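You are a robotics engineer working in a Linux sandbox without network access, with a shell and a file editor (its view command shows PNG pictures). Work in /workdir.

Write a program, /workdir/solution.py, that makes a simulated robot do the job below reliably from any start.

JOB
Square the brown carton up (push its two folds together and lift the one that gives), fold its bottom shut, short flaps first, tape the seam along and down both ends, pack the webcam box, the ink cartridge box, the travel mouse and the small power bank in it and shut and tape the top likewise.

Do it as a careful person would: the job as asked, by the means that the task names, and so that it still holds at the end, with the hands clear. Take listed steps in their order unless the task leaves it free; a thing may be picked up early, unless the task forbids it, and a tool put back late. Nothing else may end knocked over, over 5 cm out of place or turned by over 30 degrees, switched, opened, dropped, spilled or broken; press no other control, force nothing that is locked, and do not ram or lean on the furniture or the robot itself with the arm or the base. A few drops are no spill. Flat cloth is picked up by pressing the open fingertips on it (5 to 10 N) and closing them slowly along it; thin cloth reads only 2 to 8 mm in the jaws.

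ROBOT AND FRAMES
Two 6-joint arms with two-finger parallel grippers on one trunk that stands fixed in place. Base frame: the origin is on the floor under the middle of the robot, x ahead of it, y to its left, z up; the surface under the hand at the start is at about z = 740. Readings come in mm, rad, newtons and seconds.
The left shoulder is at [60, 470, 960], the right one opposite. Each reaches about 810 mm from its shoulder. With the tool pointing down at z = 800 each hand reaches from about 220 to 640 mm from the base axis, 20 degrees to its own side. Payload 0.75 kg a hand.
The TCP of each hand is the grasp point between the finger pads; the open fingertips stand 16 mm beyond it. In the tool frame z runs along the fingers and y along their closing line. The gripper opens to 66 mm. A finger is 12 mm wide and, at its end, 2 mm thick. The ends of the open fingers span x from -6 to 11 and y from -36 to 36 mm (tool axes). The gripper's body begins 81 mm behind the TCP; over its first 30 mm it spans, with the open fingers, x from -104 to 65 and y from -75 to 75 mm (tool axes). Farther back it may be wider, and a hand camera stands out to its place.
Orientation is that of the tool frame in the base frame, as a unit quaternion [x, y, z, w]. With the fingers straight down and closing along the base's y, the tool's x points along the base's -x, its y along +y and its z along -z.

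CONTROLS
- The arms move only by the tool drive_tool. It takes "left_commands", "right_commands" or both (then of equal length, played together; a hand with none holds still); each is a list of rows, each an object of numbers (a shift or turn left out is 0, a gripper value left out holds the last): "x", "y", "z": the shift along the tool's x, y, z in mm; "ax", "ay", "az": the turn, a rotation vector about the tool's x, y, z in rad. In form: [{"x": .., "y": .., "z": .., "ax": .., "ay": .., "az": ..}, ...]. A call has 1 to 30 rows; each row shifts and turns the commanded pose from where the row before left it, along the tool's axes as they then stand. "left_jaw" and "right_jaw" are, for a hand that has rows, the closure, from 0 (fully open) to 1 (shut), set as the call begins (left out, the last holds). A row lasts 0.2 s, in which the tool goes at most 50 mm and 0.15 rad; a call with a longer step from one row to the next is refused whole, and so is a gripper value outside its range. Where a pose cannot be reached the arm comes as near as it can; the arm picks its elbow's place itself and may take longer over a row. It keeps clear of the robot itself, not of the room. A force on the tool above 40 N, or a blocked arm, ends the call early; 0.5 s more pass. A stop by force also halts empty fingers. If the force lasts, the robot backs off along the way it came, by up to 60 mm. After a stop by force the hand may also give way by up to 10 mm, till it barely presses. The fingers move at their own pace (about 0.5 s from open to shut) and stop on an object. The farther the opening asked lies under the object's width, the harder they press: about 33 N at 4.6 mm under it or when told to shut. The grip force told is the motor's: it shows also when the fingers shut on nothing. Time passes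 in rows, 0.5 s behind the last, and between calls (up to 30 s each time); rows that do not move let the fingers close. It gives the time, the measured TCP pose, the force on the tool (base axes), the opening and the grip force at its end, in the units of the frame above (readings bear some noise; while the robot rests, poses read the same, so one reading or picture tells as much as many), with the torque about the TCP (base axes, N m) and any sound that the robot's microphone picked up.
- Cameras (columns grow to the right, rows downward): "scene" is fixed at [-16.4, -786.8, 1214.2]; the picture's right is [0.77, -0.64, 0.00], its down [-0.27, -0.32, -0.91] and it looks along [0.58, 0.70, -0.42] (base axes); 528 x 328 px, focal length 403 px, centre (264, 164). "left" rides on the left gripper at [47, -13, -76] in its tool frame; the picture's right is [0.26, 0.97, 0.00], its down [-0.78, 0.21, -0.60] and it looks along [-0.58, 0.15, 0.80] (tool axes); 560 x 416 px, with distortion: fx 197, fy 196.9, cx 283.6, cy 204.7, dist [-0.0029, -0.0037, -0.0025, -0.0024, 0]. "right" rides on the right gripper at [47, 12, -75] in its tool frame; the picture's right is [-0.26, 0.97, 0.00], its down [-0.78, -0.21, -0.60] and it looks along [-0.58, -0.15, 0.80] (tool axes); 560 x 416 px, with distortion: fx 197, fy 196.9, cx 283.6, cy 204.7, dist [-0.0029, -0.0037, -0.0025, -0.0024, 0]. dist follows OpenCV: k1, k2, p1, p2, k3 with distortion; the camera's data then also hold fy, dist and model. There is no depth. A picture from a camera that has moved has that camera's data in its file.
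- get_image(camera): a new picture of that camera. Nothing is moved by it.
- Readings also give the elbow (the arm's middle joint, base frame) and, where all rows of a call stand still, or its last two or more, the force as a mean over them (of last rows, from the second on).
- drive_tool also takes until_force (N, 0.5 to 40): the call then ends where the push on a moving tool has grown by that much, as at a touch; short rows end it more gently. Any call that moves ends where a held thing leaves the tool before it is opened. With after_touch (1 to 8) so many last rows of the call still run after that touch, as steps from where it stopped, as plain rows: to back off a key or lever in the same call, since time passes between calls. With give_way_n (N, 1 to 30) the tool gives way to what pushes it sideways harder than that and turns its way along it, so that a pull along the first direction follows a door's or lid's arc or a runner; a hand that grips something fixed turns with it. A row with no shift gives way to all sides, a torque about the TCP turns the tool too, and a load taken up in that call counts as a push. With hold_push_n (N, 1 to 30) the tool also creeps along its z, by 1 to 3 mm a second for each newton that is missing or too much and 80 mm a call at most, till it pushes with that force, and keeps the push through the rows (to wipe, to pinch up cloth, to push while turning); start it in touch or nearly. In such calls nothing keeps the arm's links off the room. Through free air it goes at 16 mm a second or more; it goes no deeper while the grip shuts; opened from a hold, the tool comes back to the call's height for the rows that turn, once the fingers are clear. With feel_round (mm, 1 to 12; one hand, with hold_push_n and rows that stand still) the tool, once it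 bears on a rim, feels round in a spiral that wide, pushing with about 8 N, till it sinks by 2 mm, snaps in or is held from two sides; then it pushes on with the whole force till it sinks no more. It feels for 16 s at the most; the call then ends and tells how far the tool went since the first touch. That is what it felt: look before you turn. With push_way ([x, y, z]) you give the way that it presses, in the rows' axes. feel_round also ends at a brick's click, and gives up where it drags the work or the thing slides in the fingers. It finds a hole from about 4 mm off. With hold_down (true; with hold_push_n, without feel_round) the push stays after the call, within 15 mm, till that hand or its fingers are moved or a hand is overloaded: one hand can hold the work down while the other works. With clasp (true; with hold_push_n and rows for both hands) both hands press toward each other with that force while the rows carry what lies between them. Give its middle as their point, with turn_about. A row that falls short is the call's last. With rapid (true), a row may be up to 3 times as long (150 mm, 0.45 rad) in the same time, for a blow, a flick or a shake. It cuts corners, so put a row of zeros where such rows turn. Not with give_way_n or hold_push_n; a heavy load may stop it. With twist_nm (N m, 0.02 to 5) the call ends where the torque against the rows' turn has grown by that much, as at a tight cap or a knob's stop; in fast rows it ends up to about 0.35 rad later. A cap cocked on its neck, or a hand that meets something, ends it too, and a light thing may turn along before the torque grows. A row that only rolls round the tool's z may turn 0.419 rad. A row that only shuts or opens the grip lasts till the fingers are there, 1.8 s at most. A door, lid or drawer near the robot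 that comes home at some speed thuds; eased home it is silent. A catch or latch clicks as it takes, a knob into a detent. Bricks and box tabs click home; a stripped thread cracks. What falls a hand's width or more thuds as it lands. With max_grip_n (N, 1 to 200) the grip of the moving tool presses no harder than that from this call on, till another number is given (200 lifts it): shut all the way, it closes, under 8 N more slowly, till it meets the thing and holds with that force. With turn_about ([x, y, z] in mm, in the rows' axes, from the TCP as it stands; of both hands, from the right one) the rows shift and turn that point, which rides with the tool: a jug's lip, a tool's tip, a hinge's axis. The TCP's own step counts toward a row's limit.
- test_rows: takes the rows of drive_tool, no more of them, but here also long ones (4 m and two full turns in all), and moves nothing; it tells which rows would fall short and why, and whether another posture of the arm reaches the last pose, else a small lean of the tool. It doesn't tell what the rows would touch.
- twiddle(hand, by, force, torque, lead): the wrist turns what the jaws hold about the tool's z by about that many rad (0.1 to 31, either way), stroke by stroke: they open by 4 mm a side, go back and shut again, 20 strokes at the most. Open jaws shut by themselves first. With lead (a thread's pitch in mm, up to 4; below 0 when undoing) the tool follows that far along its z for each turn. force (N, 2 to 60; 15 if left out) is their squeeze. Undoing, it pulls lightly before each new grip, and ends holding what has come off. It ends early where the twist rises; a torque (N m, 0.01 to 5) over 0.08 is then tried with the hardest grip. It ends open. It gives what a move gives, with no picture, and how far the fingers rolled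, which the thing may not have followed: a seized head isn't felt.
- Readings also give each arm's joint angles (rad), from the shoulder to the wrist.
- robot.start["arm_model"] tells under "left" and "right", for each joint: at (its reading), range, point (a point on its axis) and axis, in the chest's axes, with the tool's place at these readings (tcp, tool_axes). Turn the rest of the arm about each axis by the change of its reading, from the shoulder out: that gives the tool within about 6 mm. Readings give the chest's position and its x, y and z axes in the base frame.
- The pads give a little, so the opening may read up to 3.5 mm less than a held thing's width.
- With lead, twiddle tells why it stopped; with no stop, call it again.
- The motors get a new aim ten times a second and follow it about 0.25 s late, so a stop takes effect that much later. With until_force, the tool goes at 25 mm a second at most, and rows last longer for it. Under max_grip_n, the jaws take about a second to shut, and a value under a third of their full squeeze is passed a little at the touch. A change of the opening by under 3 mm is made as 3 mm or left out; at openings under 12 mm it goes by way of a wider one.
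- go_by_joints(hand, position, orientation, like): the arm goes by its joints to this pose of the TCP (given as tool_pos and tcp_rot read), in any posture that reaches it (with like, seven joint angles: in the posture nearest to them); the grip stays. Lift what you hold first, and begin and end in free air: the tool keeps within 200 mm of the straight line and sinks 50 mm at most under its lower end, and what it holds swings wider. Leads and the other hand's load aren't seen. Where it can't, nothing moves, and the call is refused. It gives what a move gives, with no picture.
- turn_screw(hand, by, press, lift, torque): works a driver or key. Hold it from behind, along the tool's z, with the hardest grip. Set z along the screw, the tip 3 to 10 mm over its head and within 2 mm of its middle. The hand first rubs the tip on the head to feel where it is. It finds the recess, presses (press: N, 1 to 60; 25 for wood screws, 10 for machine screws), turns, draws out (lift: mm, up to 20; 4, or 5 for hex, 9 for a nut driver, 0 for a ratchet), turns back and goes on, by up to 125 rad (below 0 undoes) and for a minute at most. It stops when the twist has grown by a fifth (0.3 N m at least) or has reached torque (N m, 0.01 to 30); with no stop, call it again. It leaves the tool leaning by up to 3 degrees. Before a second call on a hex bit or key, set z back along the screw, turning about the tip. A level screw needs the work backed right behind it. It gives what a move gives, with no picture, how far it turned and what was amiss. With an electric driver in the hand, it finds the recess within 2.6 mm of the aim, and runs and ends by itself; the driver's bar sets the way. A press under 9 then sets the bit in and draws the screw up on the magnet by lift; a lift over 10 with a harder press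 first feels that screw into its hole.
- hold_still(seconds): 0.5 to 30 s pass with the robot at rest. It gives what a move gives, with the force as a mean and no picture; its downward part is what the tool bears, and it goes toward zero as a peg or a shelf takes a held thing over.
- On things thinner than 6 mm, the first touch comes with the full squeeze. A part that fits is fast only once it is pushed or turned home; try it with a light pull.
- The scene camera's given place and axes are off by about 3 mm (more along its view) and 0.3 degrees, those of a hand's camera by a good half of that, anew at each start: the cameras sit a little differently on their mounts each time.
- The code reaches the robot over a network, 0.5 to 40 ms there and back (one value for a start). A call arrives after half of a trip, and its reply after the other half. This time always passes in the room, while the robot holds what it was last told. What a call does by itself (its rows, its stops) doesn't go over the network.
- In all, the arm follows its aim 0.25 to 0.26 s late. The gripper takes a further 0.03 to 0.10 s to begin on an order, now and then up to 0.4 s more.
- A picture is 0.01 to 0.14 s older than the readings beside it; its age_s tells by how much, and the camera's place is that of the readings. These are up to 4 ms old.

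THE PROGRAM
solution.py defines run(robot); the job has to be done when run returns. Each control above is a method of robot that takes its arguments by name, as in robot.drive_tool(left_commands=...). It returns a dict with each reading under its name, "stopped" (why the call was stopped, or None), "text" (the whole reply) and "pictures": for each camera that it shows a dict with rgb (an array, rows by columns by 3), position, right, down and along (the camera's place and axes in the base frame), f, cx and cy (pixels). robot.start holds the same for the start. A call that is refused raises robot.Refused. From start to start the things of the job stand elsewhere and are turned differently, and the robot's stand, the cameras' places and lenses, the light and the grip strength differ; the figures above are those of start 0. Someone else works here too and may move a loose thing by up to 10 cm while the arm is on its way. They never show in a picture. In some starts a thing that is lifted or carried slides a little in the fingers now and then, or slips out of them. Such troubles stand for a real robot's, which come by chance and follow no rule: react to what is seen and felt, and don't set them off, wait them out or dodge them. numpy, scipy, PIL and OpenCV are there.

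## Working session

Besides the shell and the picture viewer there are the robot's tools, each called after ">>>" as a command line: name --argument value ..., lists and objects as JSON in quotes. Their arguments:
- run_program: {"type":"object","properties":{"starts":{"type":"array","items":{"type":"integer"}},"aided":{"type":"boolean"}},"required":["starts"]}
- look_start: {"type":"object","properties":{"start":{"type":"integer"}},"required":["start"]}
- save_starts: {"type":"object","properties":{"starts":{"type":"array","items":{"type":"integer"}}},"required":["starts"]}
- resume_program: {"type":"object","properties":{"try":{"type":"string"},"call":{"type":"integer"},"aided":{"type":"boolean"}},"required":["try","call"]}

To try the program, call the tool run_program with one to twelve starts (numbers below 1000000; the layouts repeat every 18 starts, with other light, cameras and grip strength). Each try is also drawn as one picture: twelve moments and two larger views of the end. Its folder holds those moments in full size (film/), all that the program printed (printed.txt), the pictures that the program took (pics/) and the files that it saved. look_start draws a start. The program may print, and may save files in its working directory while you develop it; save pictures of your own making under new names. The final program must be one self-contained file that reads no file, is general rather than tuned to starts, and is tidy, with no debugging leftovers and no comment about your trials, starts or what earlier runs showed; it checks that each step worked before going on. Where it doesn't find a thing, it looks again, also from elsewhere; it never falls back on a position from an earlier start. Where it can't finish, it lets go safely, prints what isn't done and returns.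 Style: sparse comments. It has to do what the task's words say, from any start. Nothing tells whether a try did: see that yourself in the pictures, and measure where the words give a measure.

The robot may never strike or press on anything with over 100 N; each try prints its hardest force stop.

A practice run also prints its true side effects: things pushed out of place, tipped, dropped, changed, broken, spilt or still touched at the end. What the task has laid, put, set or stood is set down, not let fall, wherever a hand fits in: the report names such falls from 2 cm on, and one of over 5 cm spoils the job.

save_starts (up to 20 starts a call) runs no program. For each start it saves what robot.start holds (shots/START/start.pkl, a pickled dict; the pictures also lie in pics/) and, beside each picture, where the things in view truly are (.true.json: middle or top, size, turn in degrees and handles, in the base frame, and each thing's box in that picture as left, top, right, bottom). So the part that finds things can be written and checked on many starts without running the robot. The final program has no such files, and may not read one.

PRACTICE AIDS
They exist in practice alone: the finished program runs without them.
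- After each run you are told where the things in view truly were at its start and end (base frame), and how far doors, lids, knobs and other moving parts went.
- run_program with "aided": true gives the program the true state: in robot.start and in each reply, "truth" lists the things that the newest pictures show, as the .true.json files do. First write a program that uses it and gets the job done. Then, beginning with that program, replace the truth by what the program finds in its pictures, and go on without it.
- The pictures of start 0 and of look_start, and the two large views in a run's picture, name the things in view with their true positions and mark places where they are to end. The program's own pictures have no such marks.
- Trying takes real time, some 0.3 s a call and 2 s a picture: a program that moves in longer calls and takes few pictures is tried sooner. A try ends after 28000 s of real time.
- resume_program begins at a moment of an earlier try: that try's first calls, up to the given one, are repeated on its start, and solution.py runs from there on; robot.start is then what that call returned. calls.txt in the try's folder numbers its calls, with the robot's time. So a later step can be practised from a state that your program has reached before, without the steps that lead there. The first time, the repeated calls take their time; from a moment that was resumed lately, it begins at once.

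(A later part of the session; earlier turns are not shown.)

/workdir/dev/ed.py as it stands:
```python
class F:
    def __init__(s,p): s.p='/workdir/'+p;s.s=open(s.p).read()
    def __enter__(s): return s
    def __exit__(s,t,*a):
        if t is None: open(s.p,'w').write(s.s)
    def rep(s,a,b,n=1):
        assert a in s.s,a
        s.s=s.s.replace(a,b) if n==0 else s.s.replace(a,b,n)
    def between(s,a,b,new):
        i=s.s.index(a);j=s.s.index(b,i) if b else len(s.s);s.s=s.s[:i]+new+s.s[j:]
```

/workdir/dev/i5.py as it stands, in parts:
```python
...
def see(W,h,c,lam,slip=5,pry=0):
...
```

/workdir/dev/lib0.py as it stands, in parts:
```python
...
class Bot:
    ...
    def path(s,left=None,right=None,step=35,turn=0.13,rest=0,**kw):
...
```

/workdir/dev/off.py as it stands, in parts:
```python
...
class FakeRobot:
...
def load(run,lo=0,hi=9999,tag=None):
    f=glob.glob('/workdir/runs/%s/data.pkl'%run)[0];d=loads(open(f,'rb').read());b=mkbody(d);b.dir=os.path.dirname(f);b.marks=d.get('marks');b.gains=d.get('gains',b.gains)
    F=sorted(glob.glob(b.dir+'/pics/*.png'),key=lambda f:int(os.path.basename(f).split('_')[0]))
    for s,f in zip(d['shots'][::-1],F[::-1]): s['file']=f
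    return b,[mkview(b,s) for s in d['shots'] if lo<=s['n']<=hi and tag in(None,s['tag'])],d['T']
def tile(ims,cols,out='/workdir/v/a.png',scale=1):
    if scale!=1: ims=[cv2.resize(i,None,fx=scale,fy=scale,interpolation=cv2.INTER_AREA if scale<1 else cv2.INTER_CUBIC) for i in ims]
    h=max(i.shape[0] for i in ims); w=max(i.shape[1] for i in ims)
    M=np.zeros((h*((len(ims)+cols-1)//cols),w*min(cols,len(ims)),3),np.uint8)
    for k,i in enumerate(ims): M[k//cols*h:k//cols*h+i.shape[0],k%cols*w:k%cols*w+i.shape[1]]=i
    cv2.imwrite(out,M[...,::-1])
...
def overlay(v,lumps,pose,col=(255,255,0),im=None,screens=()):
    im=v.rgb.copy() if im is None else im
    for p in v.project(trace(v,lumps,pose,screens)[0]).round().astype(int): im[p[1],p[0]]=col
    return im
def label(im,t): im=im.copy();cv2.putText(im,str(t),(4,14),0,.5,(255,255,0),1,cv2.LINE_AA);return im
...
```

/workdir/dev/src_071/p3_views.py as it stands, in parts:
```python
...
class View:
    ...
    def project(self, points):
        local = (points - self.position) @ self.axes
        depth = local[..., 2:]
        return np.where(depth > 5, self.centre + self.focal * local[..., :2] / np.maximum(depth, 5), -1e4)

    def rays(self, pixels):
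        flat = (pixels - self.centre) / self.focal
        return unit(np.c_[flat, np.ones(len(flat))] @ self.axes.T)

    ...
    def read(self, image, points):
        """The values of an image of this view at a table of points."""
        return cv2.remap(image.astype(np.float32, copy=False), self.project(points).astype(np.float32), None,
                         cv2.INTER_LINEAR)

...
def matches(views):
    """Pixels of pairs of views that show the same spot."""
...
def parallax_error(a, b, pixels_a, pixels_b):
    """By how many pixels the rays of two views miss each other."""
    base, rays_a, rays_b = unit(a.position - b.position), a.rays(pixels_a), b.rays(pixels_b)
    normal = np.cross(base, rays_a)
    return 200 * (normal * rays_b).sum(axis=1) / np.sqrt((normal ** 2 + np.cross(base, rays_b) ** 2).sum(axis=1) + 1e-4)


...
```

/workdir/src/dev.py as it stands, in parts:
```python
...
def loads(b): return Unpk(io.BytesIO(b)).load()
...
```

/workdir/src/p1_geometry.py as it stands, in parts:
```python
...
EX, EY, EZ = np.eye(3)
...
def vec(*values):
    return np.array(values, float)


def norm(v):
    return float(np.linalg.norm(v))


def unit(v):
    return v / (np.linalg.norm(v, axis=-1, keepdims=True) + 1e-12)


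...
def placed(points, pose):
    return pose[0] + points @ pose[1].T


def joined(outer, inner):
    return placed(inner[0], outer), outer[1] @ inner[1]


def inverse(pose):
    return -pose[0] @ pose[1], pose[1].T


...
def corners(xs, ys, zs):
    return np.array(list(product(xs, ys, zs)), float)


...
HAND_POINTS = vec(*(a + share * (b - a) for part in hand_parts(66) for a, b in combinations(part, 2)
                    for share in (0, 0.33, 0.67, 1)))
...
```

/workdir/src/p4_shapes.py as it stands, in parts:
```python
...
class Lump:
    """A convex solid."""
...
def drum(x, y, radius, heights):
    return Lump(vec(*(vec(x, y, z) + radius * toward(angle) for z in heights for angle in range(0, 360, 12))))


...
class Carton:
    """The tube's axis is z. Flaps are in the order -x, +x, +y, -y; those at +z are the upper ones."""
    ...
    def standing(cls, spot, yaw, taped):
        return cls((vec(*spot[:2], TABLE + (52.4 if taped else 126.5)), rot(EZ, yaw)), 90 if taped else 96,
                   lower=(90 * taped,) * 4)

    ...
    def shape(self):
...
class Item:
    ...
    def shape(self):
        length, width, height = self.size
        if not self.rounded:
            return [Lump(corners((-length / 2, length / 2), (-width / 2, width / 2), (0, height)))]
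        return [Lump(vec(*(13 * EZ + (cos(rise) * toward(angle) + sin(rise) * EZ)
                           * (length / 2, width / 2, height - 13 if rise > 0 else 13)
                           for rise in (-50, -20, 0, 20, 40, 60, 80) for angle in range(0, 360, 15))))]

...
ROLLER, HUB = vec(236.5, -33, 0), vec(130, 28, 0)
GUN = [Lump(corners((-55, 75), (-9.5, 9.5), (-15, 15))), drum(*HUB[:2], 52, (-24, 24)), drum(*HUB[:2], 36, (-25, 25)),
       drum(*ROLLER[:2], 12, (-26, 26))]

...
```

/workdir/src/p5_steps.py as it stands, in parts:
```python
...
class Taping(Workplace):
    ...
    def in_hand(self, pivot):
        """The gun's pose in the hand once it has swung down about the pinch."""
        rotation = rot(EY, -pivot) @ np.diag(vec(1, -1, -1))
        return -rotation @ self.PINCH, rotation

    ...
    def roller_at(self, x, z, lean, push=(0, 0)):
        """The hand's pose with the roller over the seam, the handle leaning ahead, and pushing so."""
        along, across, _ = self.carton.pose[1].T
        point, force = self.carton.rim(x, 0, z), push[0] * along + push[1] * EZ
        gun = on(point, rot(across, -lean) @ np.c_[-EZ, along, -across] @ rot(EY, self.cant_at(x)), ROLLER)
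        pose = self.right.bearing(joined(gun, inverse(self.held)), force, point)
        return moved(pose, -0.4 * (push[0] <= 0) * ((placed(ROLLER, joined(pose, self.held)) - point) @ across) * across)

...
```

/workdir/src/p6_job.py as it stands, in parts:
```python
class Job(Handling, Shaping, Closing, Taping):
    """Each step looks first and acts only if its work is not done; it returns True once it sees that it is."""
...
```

```bash
cd /workdir; export OMP_NUM_THREADS=1 OPENBLAS_NUM_THREADS=1; sed -n '1,/return (placed(-P0/p' dev/i5.py > dev/i6.py; cat >> dev/i6.py <<'E'
R=[]
for r,W,h,g,c in D:
    if len(W)==3 or W[0].openings['right']>22.4: continue
    gun,q,x=see(W,h,c,0.03,5);e=(placed(ROLLER,gun)-placed(ROLLER,g))@g[1]
    R.append((abs(e[2]),r,W,gun,g,c,e,q,x))
    print(r,W[0].n,e.round().astype(int).tolist(),'%.2f'%q,(placed(placed(ROLLER,g),inverse(c.pose))-50.5*EZ).round().astype(int)[[0,2]].tolist(),end=' | ')
R.sort(key=lambda r:-r[0]);ims=[]
for _,r,W,gun,g,c,e,q,x in R[:12:2]:
    for v in W:
        im=overlay(v,GUN,g,(0,255,0),overlay(v,GUN,gun));p=v.project(placed(vec(170,0,0),g));S=int(np.clip(170*v.focal[0]/norm(v.position-placed(vec(170,0,0),g)),60,150))
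        p=np.clip(p,S,np.array(im.shape[1::-1])-S).astype(int);ims.append(label(cv2.resize(im[p[1]-S:p[1]+S,p[0]-S:p[0]+S],(330,330),interpolation=cv2.INTER_NEAREST),'%s %d %s'%(r,v.n,e.round())))
tile(ims,4)
E
python dev/i6.py
```

```text
36 288 [2, 4, -4] 0.54 [113, 78] | 36 293 [7, 4, -5] 0.56 [150, 11] | 36 303 [4, -2, -5] 0.49 [94, 43] | 36 309 [2, 0, 10] 0.31 [18, 12] | 36 312 [2, 0, -3] 0.27 [-24, 13] | 36 315 [4, 1, -1] 0.44 [-93, 13] | 36 324 [-3, -2, -2] 0.51 [-148, -5] | 36 331 [0, -14, -4] 0.58 [-67, 14] | 36 658 [2, 2, -3] 0.54 [111, 75] | 36 663 [7, 3, -2] 0.56 [146, 5] | 36 748 [2, 3, -3] 0.51 [110, 77] | 36 752 [6, 1, -5] 0.58 [152, 11] | 36 835 [2, 2, -4] 0.54 [109, 75] | 36 840 [6, 2, -5] 0.56 [151, 7] | 36 925 [2, 3, -3] 0.53 [107, 74] | 38 281 [0, 0, 4] 0.58 [121, 64] | 38 286 [0, -1, 2] 0.61 [154, 1] | 38 296 [-1, -4, 0] 0.58 [113, 35] | 38 304 [1, 3, 15] 0.42 [42, 12] | 38 307 [3, 4, 5] 0.36 [-32, 12] | 38 310 [3, 3, 4] 0.45 [-78, 12] | 38 319 [4, 3, 8] 0.52 [-146, -10] | 38 602 [0, 0, 1] 0.57 [117, 73] | 38 607 [0, 0, 2] 0.61 [148, 3] | 38 692 [1, 2, 2] 0.58 [112, 69] | 38 697 [0, 1, 2] 0.59 [148, 6] | 38 780 [0, 0, 2] 0.57 [116, 73] | 38 784 [0, 0, 2] 0.58 [148, 10] | 38 865 [1, 0, 0] 0.55 [115, 75] | 41 283 [-4, -1, 3] 0.49 [118, 55] | 41 288 [-4, -2, 3] 0.42 [155, 6] | 41 298 [-16, -5, 1] 0.33 [111, 27] | 41 305 [-9, 3, 13] 0.18 [32, 12] | 41 308 [-11, 4, 2] 0.15 [-25, 12] | 41 311 [-12, 5, -5] 0.18 [-75, 12] | 41 320 [-7, 5, -6] 0.27 [-145, -19] | 41 640 [-2, 0, 4] 0.48 [114, 60] | 41 645 [-3, -3, 2] 0.43 [145, 4] | 41 654 [-5, -4, 2] 0.44 [104, 30] | 41 662 [-4, -1, 17] 0.32 [45, 11] | 41 665 [0, 0, 7] 0.32 [-30, 12] | 41 668 [0, 0, 7] 0.47 [-86, 13] | 41 676 [-5, 2, 3] 0.30 [-148, -1] | 43 284 [2, 1, -1] 0.56 [116, 71] | 43 287 [1, 3, -1] 0.51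 [146, 12] | 43 296 [0, -2, 0] 0.46 [95, 42] | 43 304 [1, 5, 11] 0.32 [28, 12] | 43 307 [4, 6, 3] 0.33 [-51, 13] | 43 310 [5, 6, 4] 0.40 [-90, 13] | 43 319 [2, 3, 3] 0.43 [-158, -13] | 43 639 [3, 2, -1] 0.54 [111, 81] | 43 643 [6, 2, -1] 0.45 [145, 11] | 43 724 [2, 2, -1] 0.54 [109, 75] | 43 729 [2, 4, -2] 0.52 [144, 10] | 43 809 [3, 5, -3] 0.54 [107, 72] | 43 813 [2, 4, -1] 0.51 [145, 10] | 43 822 [0, -1, -2] 0.50 [93, 44] | 45 309 [1, -2, 6] 0.43 [120, 67] | 45 314 [7, -3, 3] 0.36 [138, 12] | 45 322 [6, -4, 7] 0.40 [104, 32] | 45 330 [0, -2, 17] 0.28 [22, 11] | 45 333 [7, 1, 8] 0.23 [-38, 12] | 45 336 [6, 1, 10] 0.26 [-77, 13] | 45 344 [-4, 1, 5] 0.50 [-151, -12] | 45 632 [2, -2, 7] 0.52 [116, 62] | 45 637 [3, -3, 1] 0.42 [139, 3] | 45 722 [0, -2, 7] 0.45 [114, 63] | 45 727 [1, -2, 4] 0.43 [139, 10] | 45 812 [2, -2, 6] 0.49 [118, 71] | 45 817 [3, -3, 4] 0.42 [138, 6] | 45 914 [2, -1, 6] 0.47 [111, 67] | 49 264 [3, 2, 2] 0.54 [114, 67] | 49 269 [3, 1, 6] 0.55 [149, 7] | 49 278 [2, -3, 4] 0.50 [109, 37] | 49 286 [3, 1, 7] 0.45 [39, 12] | 49 289 [2, 4, 7] 0.40 [-29, 12] | 49 292 [1, 3, 2] 0.52 [-81, 12] | 49 301 [5, 3, 6] 0.51 [-145, -14] | 49 307 [8, 14, 14] 0.28 [-125, -48] | 49 596 [2, 1, 4] 0.58 [113, 62] | 49 600 [2, 1, 6] 0.56 [150, 10] | 49 682 [4, 2, 4] 0.58 [116, 62] | 49 685 [2, 3, 5] 0.56 [148, 11] | 49 766 [2, 1, 1] 0.59 [116, 66] | 49 769 [1, 2, 4] 0.57 [147, 11] | 49 848 [2, 0, 3] 0.58 [117, 65] | 
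```

View /workdir/v/a.png

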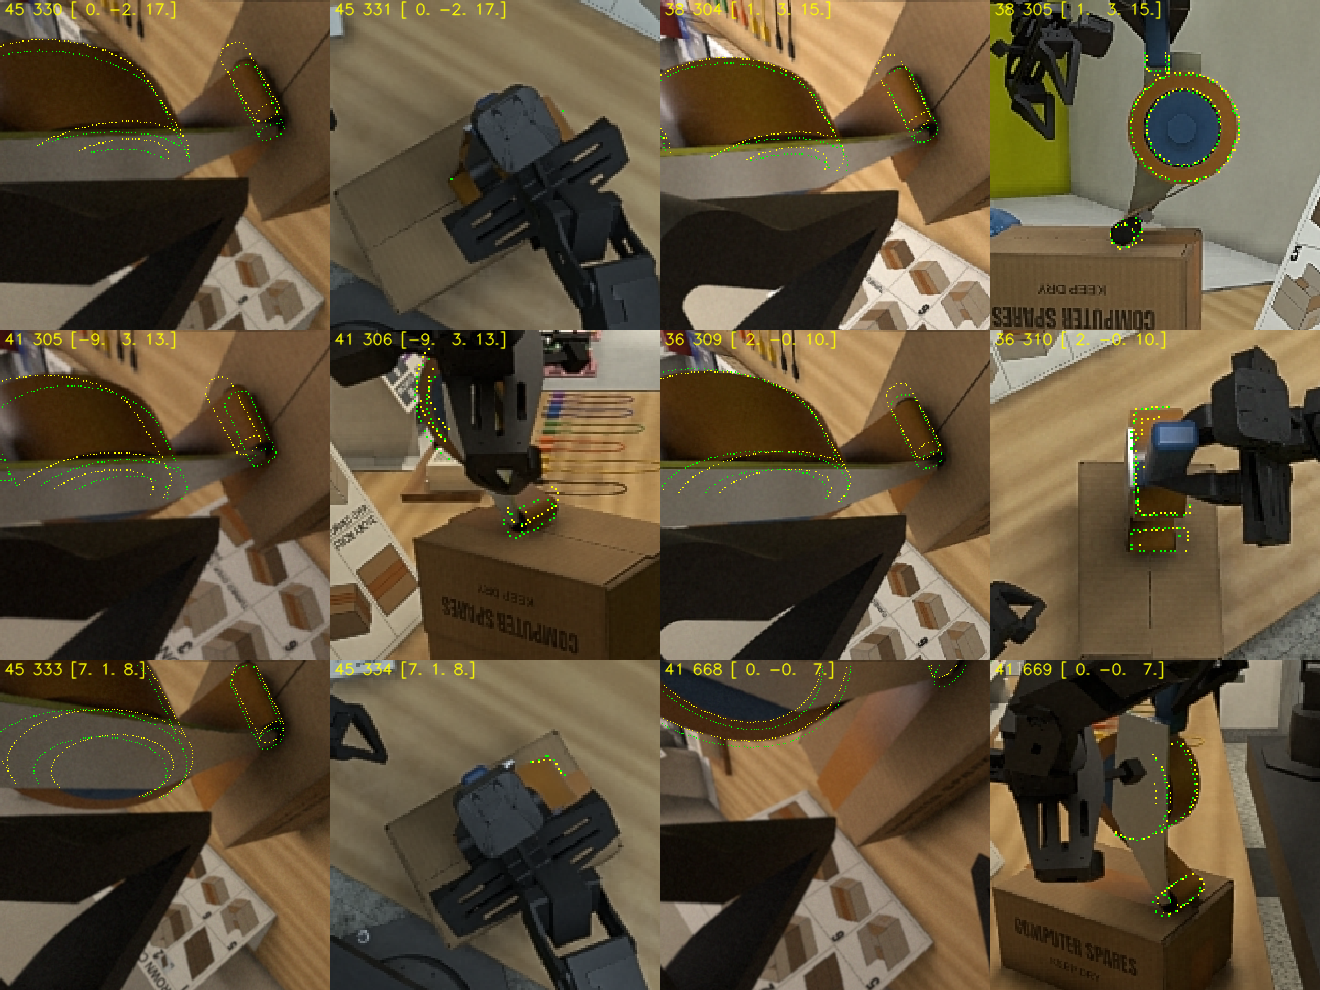

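```bash
cd /workdir; export OMP_NUM_THREADS=1 OPENBLAS_NUM_THREADS=1; cat > dev/i7.py <<'E'
exec(open('/workdir/dev/off.py').read())
D=pickle.load(open('/workdir/v/inhand.pkl','rb'));ims=[];C=[]
for r,W,h,g,c in D:
    for v in W:
        e=(v.position-placed(vec(150,0,0),g))@g[1];P=placed(corners((60,150,240),(-30,20,70),(-27,))[None],g)
        C.append((-e[2]/norm(e)**2*v.focal[0]*v.read(v.clear,P).mean()**2,r,v,g))
C.sort(key=lambda c:-c[0]);seen=set();out=[]
for _,r,v,g in C:
    if (r,v.camera) in seen: continue
    seen.add((r,v.camera))
    G=np.stack(np.meshgrid(np.arange(40,260,.5),np.arange(-60,90,.5),[-27]),-1)[:,:,0];im=np.clip(255*(v.read(v.rgb,placed(G,g))/200)**.7,0,255).astype(np.uint8)
    for x in range(40,260,20): im[:,2*(x-40)][::6]=(0,255,0) if x%100 else (255,0,0)
    for y in range(-60,90,20): im[2*(y+60)][::6]=(0,255,0) if y else (255,0,0)
    ims.append(label(im,'%s %d %s'%(r,v.n,v.camera)));out.append(label(v.rgb,r)[:,60:500])
    if len(ims)==6: break
tile(ims+[cv2.resize(o,(317,300)) for o in out[:3]],3)
E
python dev/i7.py
```

```text
(no output)
```

View /workdir/v/a.png

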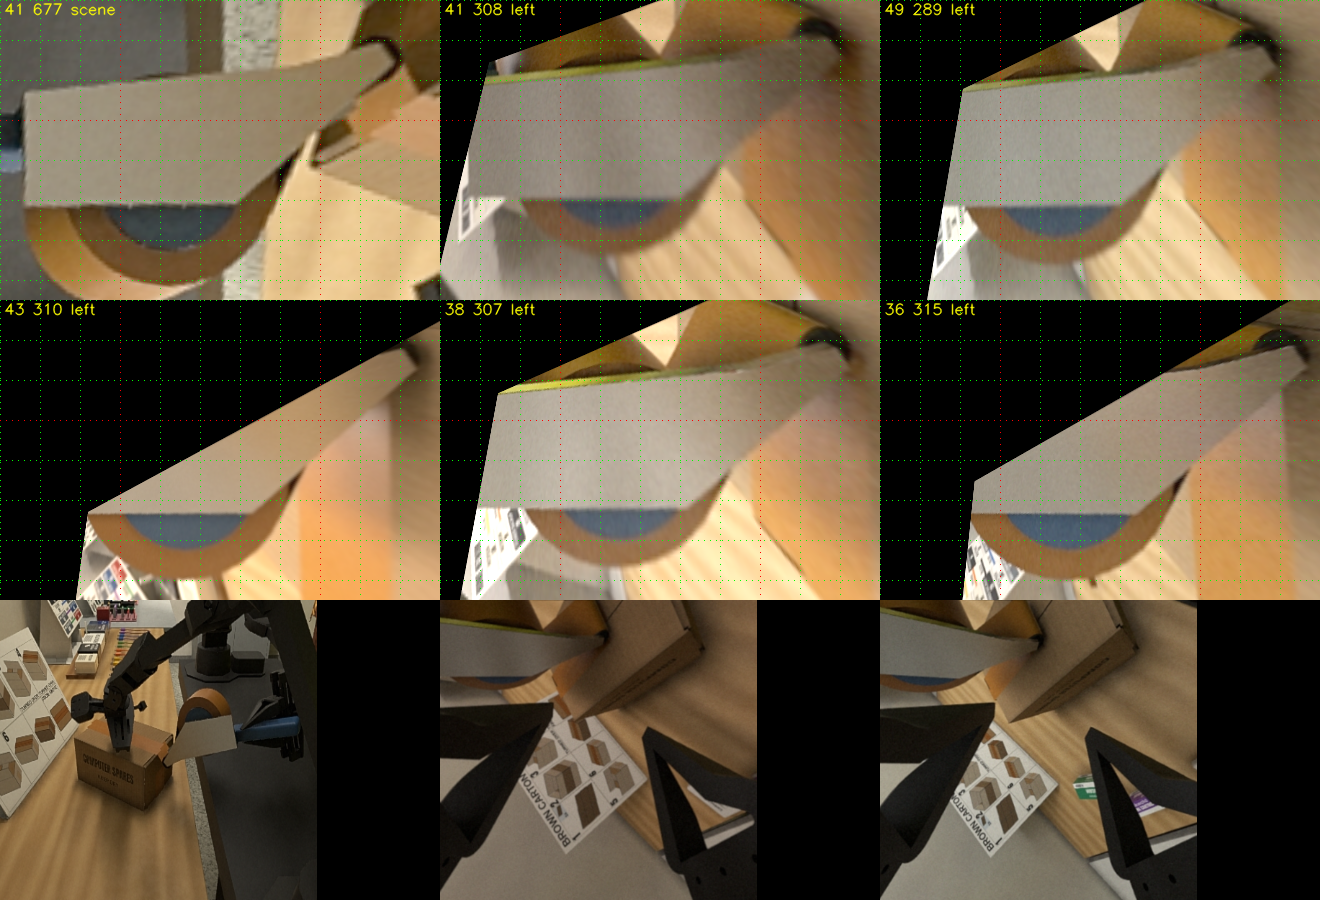

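```bash
cd /workdir; export OMP_NUM_THREADS=1 OPENBLAS_NUM_THREADS=1; python - <<'E'
exec(open('dev/ed.py').read())
with F('src/p4_shapes.py') as f:
    f.rep("""       drum(*ROLLER[:2], 12, (-26, 26))]""","""       drum(*ROLLER[:2], 12, (-26, 26)),
       Lump(vec(*((x, y, z) for x, y in ((53, -15), (235, -38), (242, -28), (160, 43), (53, 43)) for z in (-29, -26))))]""")
E
python dev/i5.py; python dev/i6.py | tr '|' '\n' | awk '{printf "%s%s%s%s%s %s|",$1,$3,$4,$5,"",$6}'
```

```text
ls 0.03 5 86 mean [1.2 0.8 2.6] sd [4.2 3.2 5.2] max [15.5 13.9 37.5] q 0.52 min 0.30 lat by run [((-3.0), (1.0)), ((2.0), (1.0)), ((5.0), (4.0)), ((0.0), (2.0)), ((5.0), (2.0)), ((7.0), (8.0))]
ls 0.1 5 86 mean [1.5 0.8 3.1] sd [4.6 3.2 5.2] max [15.3 13.9 32.9] q 0.48 min 0.27 lat by run [((-3.0), (1.0)), ((3.0), (1.0)), ((5.0), (4.0)), ((0.0), (2.0)), ((7.0), (2.0)), ((7.0), (7.0))]
ls 0 0 86 mean [1.5 0.8 3.7] sd [5.2 3.2 5.4] max [16.  13.8 31.3] q 0.43 min 0.24 lat by run [((-3.0), (1.0)), ((3.0), (2.0)), ((6.0), (4.0)), ((1.0), (3.0)), ((8.0), (3.0)), ((8.0), (7.0))]
lsr 0.03 5 23 mean [ 0.2 -0.9  5.6] sd [1.5 3.9 5.6] max [ 2.7  7.9 17. ] q 0.56 min 0.47 lat by run [((2.0), (6.0)), ((4.0), (3.0)), ((5.0), (4.0)), ((9.0), (7.0)), ((7.0), (3.0))]
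lsr 0.1 5 23 mean [ 0.9 -1.   4.6] sd [1.5 8.6 5.7] max [ 3.4 38.9 15.7] q 0.53 min 0.29 lat by run [((1.0), (6.0)), ((6.0), (2.0)), ((4.0), (4.0)), ((5.0), (7.0)), ((7.0), (5.0))]
lsr 0 0 23 mean [2.9 1.  5.4] sd [2.6 8.5 5.4] max [ 8.4 32.5 19.7] q 0.47 min 0.29 lat by run [((2.0), (2.0)), ((7.0), (3.0)), ((3.0), (4.0)), ((9.0), (8.0)), ((4.0), (4.0))]
r 0.1 5 23 mean [1.6 1.7 3.3] sd [ 2.7  4.2 15.3] max [ 6.5 11.1 48.7] q 0.61 min 0.50 lat by run [((-14.0), (1.0)), ((-1.0), (1.0)), ((9.0), (8.0)), ((5.0), (13.0)), ((19.0), (17.0))]
r 0 0 23 mean [1.1 1.8 4.2] sd [ 5.9  9.1 28.1] max [20.3 28.3 84.8] q 0.49 min 0.27 lat by run [((-24.0), (2.0)), ((0.0), (3.0)), ((17.0), (21.0)), ((2.0), (24.0)), ((32.0), (33.0))]
36[2,4,-4] 0.63|36[6,4,-4] 0.54|36[5,-2,-4] 0.53|36[4,0,-2] 0.44|36[6,0,-2] 0.49|36[3,1,-1] 0.51|36[-1,-2,-1] 0.52|36[0,-14,-4] 0.49|36[1,2,-4] 0.65|36[7,3,-1] 0.49|36[3,3,-4] 0.65|36[6,1,-5] 0.53|36[2,2,-5] 0.64|36[6,2,-4] 0.51|36[2,3,-4] 0.64|38[0,0,3] 0.61|38[0,-1,2] 0.54|38[-1,-4,2] 0.55|38[1,3,3] 0.46|38[3,4,5] 0.48|38[2,3,3] 0.60|38[2,3,4] 0.46|38[0,0,1] 0.60|38[1,0,2] 0.53|38[1,2,2] 0.61|38[0,1,3] 0.58|38[0,0,3] 0.62|38[0,0,2] 0.56|38[1,0,0] 0.58|41[-4,-1,4] 0.57|41[-4,-2,4] 0.47|41[-15,-5,2] 0.38|41[-11,3,4] 0.39|41[-10,4,3] 0.40|41[-13,5,1] 0.31|41[-7,5,1] 0.36|41[-2,0,4] 0.58|41[-3,-3,2] 0.45|41[-5,-4,3] 0.49|41[-5,-1,15] 0.40|41[-1,0,5] 0.51|41[0,0,7] 0.56|41[-4,2,10] 0.49|43[2,1,1] 0.60|43[7,3,0] 0.47|43[1,-2,1] 0.54|43[5,5,3] 0.48|43[4,6,2] 0.54|43[5,6,5] 0.49|43[2,3,-1] 0.55|43[2,2,-1] 0.63|43[7,2,-1] 0.47|43[1,2,-1] 0.64|43[1,4,-1] 0.50|43[2,5,-2] 0.63|43[2,4,-1] 0.50|43[0,-1,-1] 0.50|45[2,-2,5] 0.58|45[7,-3,4] 0.34|45[6,-4,8] 0.41|45[4,-2,4] 0.47|45[5,1,6] 0.51|45[5,1,7] 0.53|45[-3,1,5] 0.45|45[1,-2,6] 0.47|45[2,-3,2] 0.41|45[1,-2,2] 0.61|45[2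,-2,3] 0.37|45[3,-2,4] 0.60|45[7,-3,4] 0.36|45[1,-1,5] 0.54|49[3,2,4] 0.59|49[3,1,6] 0.48|49[2,-3,6] 0.47|49[4,1,7] 0.51|49[2,4,6] 0.55|49[2,3,4] 0.70|49[5,3,6] 0.46|49[4,13,37] 0.30|49[3,1,6] 0.49|49[2,1,6] 0.50|49[3,2,3] 0.55|49[2,3,6] 0.51|49[2,1,3] 0.60|49[1,2,4] 0.50|49[2,0,5] 0.59| |
```

```bash
cd /workdir; export OMP_NUM_THREADS=1 OPENBLAS_NUM_THREADS=1; ls runs | grep -E '^05[67]' | tr '\n' ' '; cat > dev/i8.py <<'E'
exec(open('/workdir/dev/off.py').read())
from scipy.spatial import cKDTree
for st in range(18):
    f='/workdir/v/cloud%d.npy'%st
    try: b,V,T=load('05[67]_start%d'%st,0,30)
    except Exception as e: print(st,'none');continue
    if not os.path.exists(f):
        P=[]
        for a,c,pa,pb in matches(V):
            ra,rb=a.rays(pa),c.rays(pb);n=np.cross(ra,rb);ok=(np.linalg.norm(n,axis=1)>0.15)&(np.abs(parallax_error(a,c,pa,pb))<0.7)
            t=(np.cross(c.position-a.position,rb)*n).sum(1)/(n*n).sum(1);P.append((a.position+t[:,None]*ra)[ok])
        np.save(f,np.concatenate(P))
    P=np.load(f);P=P[(P[:,2]>765)&(P[:,0]>520)&(P[:,0]<1000)&(P[:,1]<150)&(P[:,1]>-700)]
    if len(P)<20: print(st,len(P));continue
    best=None;rg=np.random.default_rng(0)
    for _ in range(400):
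        q=P[rg.choice(len(P),3,replace=False)];n=unit(np.cross(q[1]-q[0],q[2]-q[0]));k=np.abs((P-q[0])@n)<4
        if abs(n[2])<0.93 and (best is None or k.sum()>best[0].sum()): best=k,n*np.sign(n[2]),q[0]
    k,n,q=best;Q=P[k];u=unit(np.cross(EZ,n));j=Job(FakeRobot(b.reply));j.held=j.in_hand(38);o=[]
    j.carton=Carton.standing((400 if st==3 else 375,-60),-28,True)
    for lean in(-8,-20,-30):
        h=j.roller_at(146,-45,lean);G=np.r_[placed(HAND_POINTS,h),placed(np.concatenate([l.points for l in GUN]),joined(h,j.held))]
        s=G@u;G=G[(s>(Q@u).min()-50)&(s<(Q@u).max()+50)];o.append(round(((G-q)@n).min()) if len(G) else None)
    print(st,len(P),k.sum(),'slope %.0f'%np.degrees(np.arccos(n[2])),'ends',Q[(Q@u).argmin()].round(),Q[(Q@u).argmax()].round(),'clear',o)
E
time python dev/i8.py
```

```text
056_start0 056_start1 056_start10 056_start11 056_start2 056_start3 056_start4 056_start5 056_start6 056_start7 056_start8 056_start9 057_start12 057_start13 057_start14 057_start15 057_start16 057_start17 0 2551 1807 slope 60 ends [856.  22. 960.] [ 828. -405.  955.] clear [146, 122, 104]
1 2950 2152 slope 60 ends [709. -40. 788.] [ 768. -522.  778.] clear [132, 110, 93]
2 2014 1540 slope 60 ends [782.  41. 968.] [ 743. -397.  775.] clear [119, 98, 80]
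3 1868 1424 slope 60 ends [704. -58. 802.] [ 778. -489.  785.] clear [97, 75, 58]
4 3623 3044 slope 60 ends [775.  35. 824.] [ 629. -369.  821.] clear [91, 67, 48]
5 2314 2010 slope 60 ends [703. 118. 843.] [ 635. -321.  905.] clear [25, 1, -18]
6 3108 2499 slope 60 ends [824.  76. 993.] [ 670. -356.  767.] clear [104, 80, 62]
7 3197 2540 slope 60 ends [861. 150. 967.] [ 779. -272.  844.] clear [154, 130, 112]
8 2007 1686 slope 60 ends [723.  68. 854.] [ 737. -352.  812.] clear [112, 89, 71]
9 2158 1509 slope 60 ends [833.  15. 908.] [ 752. -435.  768.] clear [161, 138, 120]
10 2999 2593 slope 60 ends [731. 113. 836.] [ 703. -326.  824.] clear [99, 75, 57]
11 2889 2366 slope 60 ends [716.  16. 825.] [ 720. -430.  811.] clear [107, 84, 66]
12 3116 2589 slope 60 ends [822.  50. 999.] [ 701. -375.  774.] clear [113, 90, 72]
13 2957 2262 slope 60 ends [787. 114. 838.] [ 745. -338.  770.] clear [157, 134, 116]
14 2941 2359 slope 60 ends [826. -54. 992.] [ 712. -489.  815.] clear [113, 89, 71]
15 3827 3365 slope 60 ends [719. 100. 841.] [ 596. -320.  779.] clear [48, 24, 5]
16 1976 1447 slope 60 ends [ 737. -106.  842.] [ 796. -527.  978.] clear [112, 88, 70]
17 2911 2578 slope 60 ends [806. 107. 954.] [ 669. -318.  765.] clear [101, 78, 59]
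real	1m28.940s
user	1m32.135s
sys	0m14.226s
```

```bash
cd /workdir; export OMP_NUM_THREADS=1 OPENBLAS_NUM_THREADS=1; python - <<'E'
exec(open('/workdir/dev/off.py').read())
for f in sorted(glob.glob('runs/0[5-7]*/data.pkl')):
    try: d=loads(open(f,'rb').read())
    except Exception as e: continue
    F=[s['reply']['right_finger_force'] for s in d['shots'] if s['reply']['right_opening']<30]
    if F: print(f.split('/')[1][4:],np.median(F),end=' | ')
E
```

```text
start17 21.0 | start17 21.0 | start0 31.6 | start3 17.5 | start17 20.95 | start17 21.4 | start17 20.9 | start17 20.9 | start17 20.9 | start17 21.1 | start17 7.0 | start17 21.1 | start17 20.9 | start17 20.9 | start18 17.9 | start23 18.1 | start26 25.549999999999997 | start32 19.4 | start35 25.6 | start32 19.6 | start32 19.6 | start36 25.8 | start38 24.0 | start39 20.2 | start41 17.5 | start43 19.8 | start45 22.0 | start47 25.3 | start49 25.9 | start43 25.0 | 
```

```bash
cd /workdir; export OMP_NUM_THREADS=1 OPENBLAS_NUM_THREADS=1; python - <<'E'
exec(open('/workdir/dev/off.py').read())
for f in sorted(glob.glob('runs/07[0-7]*/data.pkl')):
    d=loads(open(f,'rb').read())
    for lo,hi in((19,22.4),(23,30)):
        F=[(s['reply']['right_finger_force'],s['reply']['right_opening']) for s in d['shots'] if lo<s['reply']['right_opening']<hi]
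        if F: print(f.split('/')[1][4:],np.median(F,0),end=' | ')
E
```

```text
start17 [21.  21.9] | start17 [20.9 24.3] | start17 [20.9 21.9] | start17 [21.1 25.1] | start36 [33.  21.6] | start36 [33.2 24.5] | start38 [30.9 21.7] | start38 [30.7 24.1] | start41 [22.1 21.6] | start41 [22.2 28. ] | start43 [25.1 21.6] | start43 [24.9 25.1] | start45 [27.9 21.8] | start45 [27.8 24. ] | start49 [33.1 21.6] | start49 [33.1 23.8] | start43 [25.  21.8] | start43 [25.  24.6] | 
```

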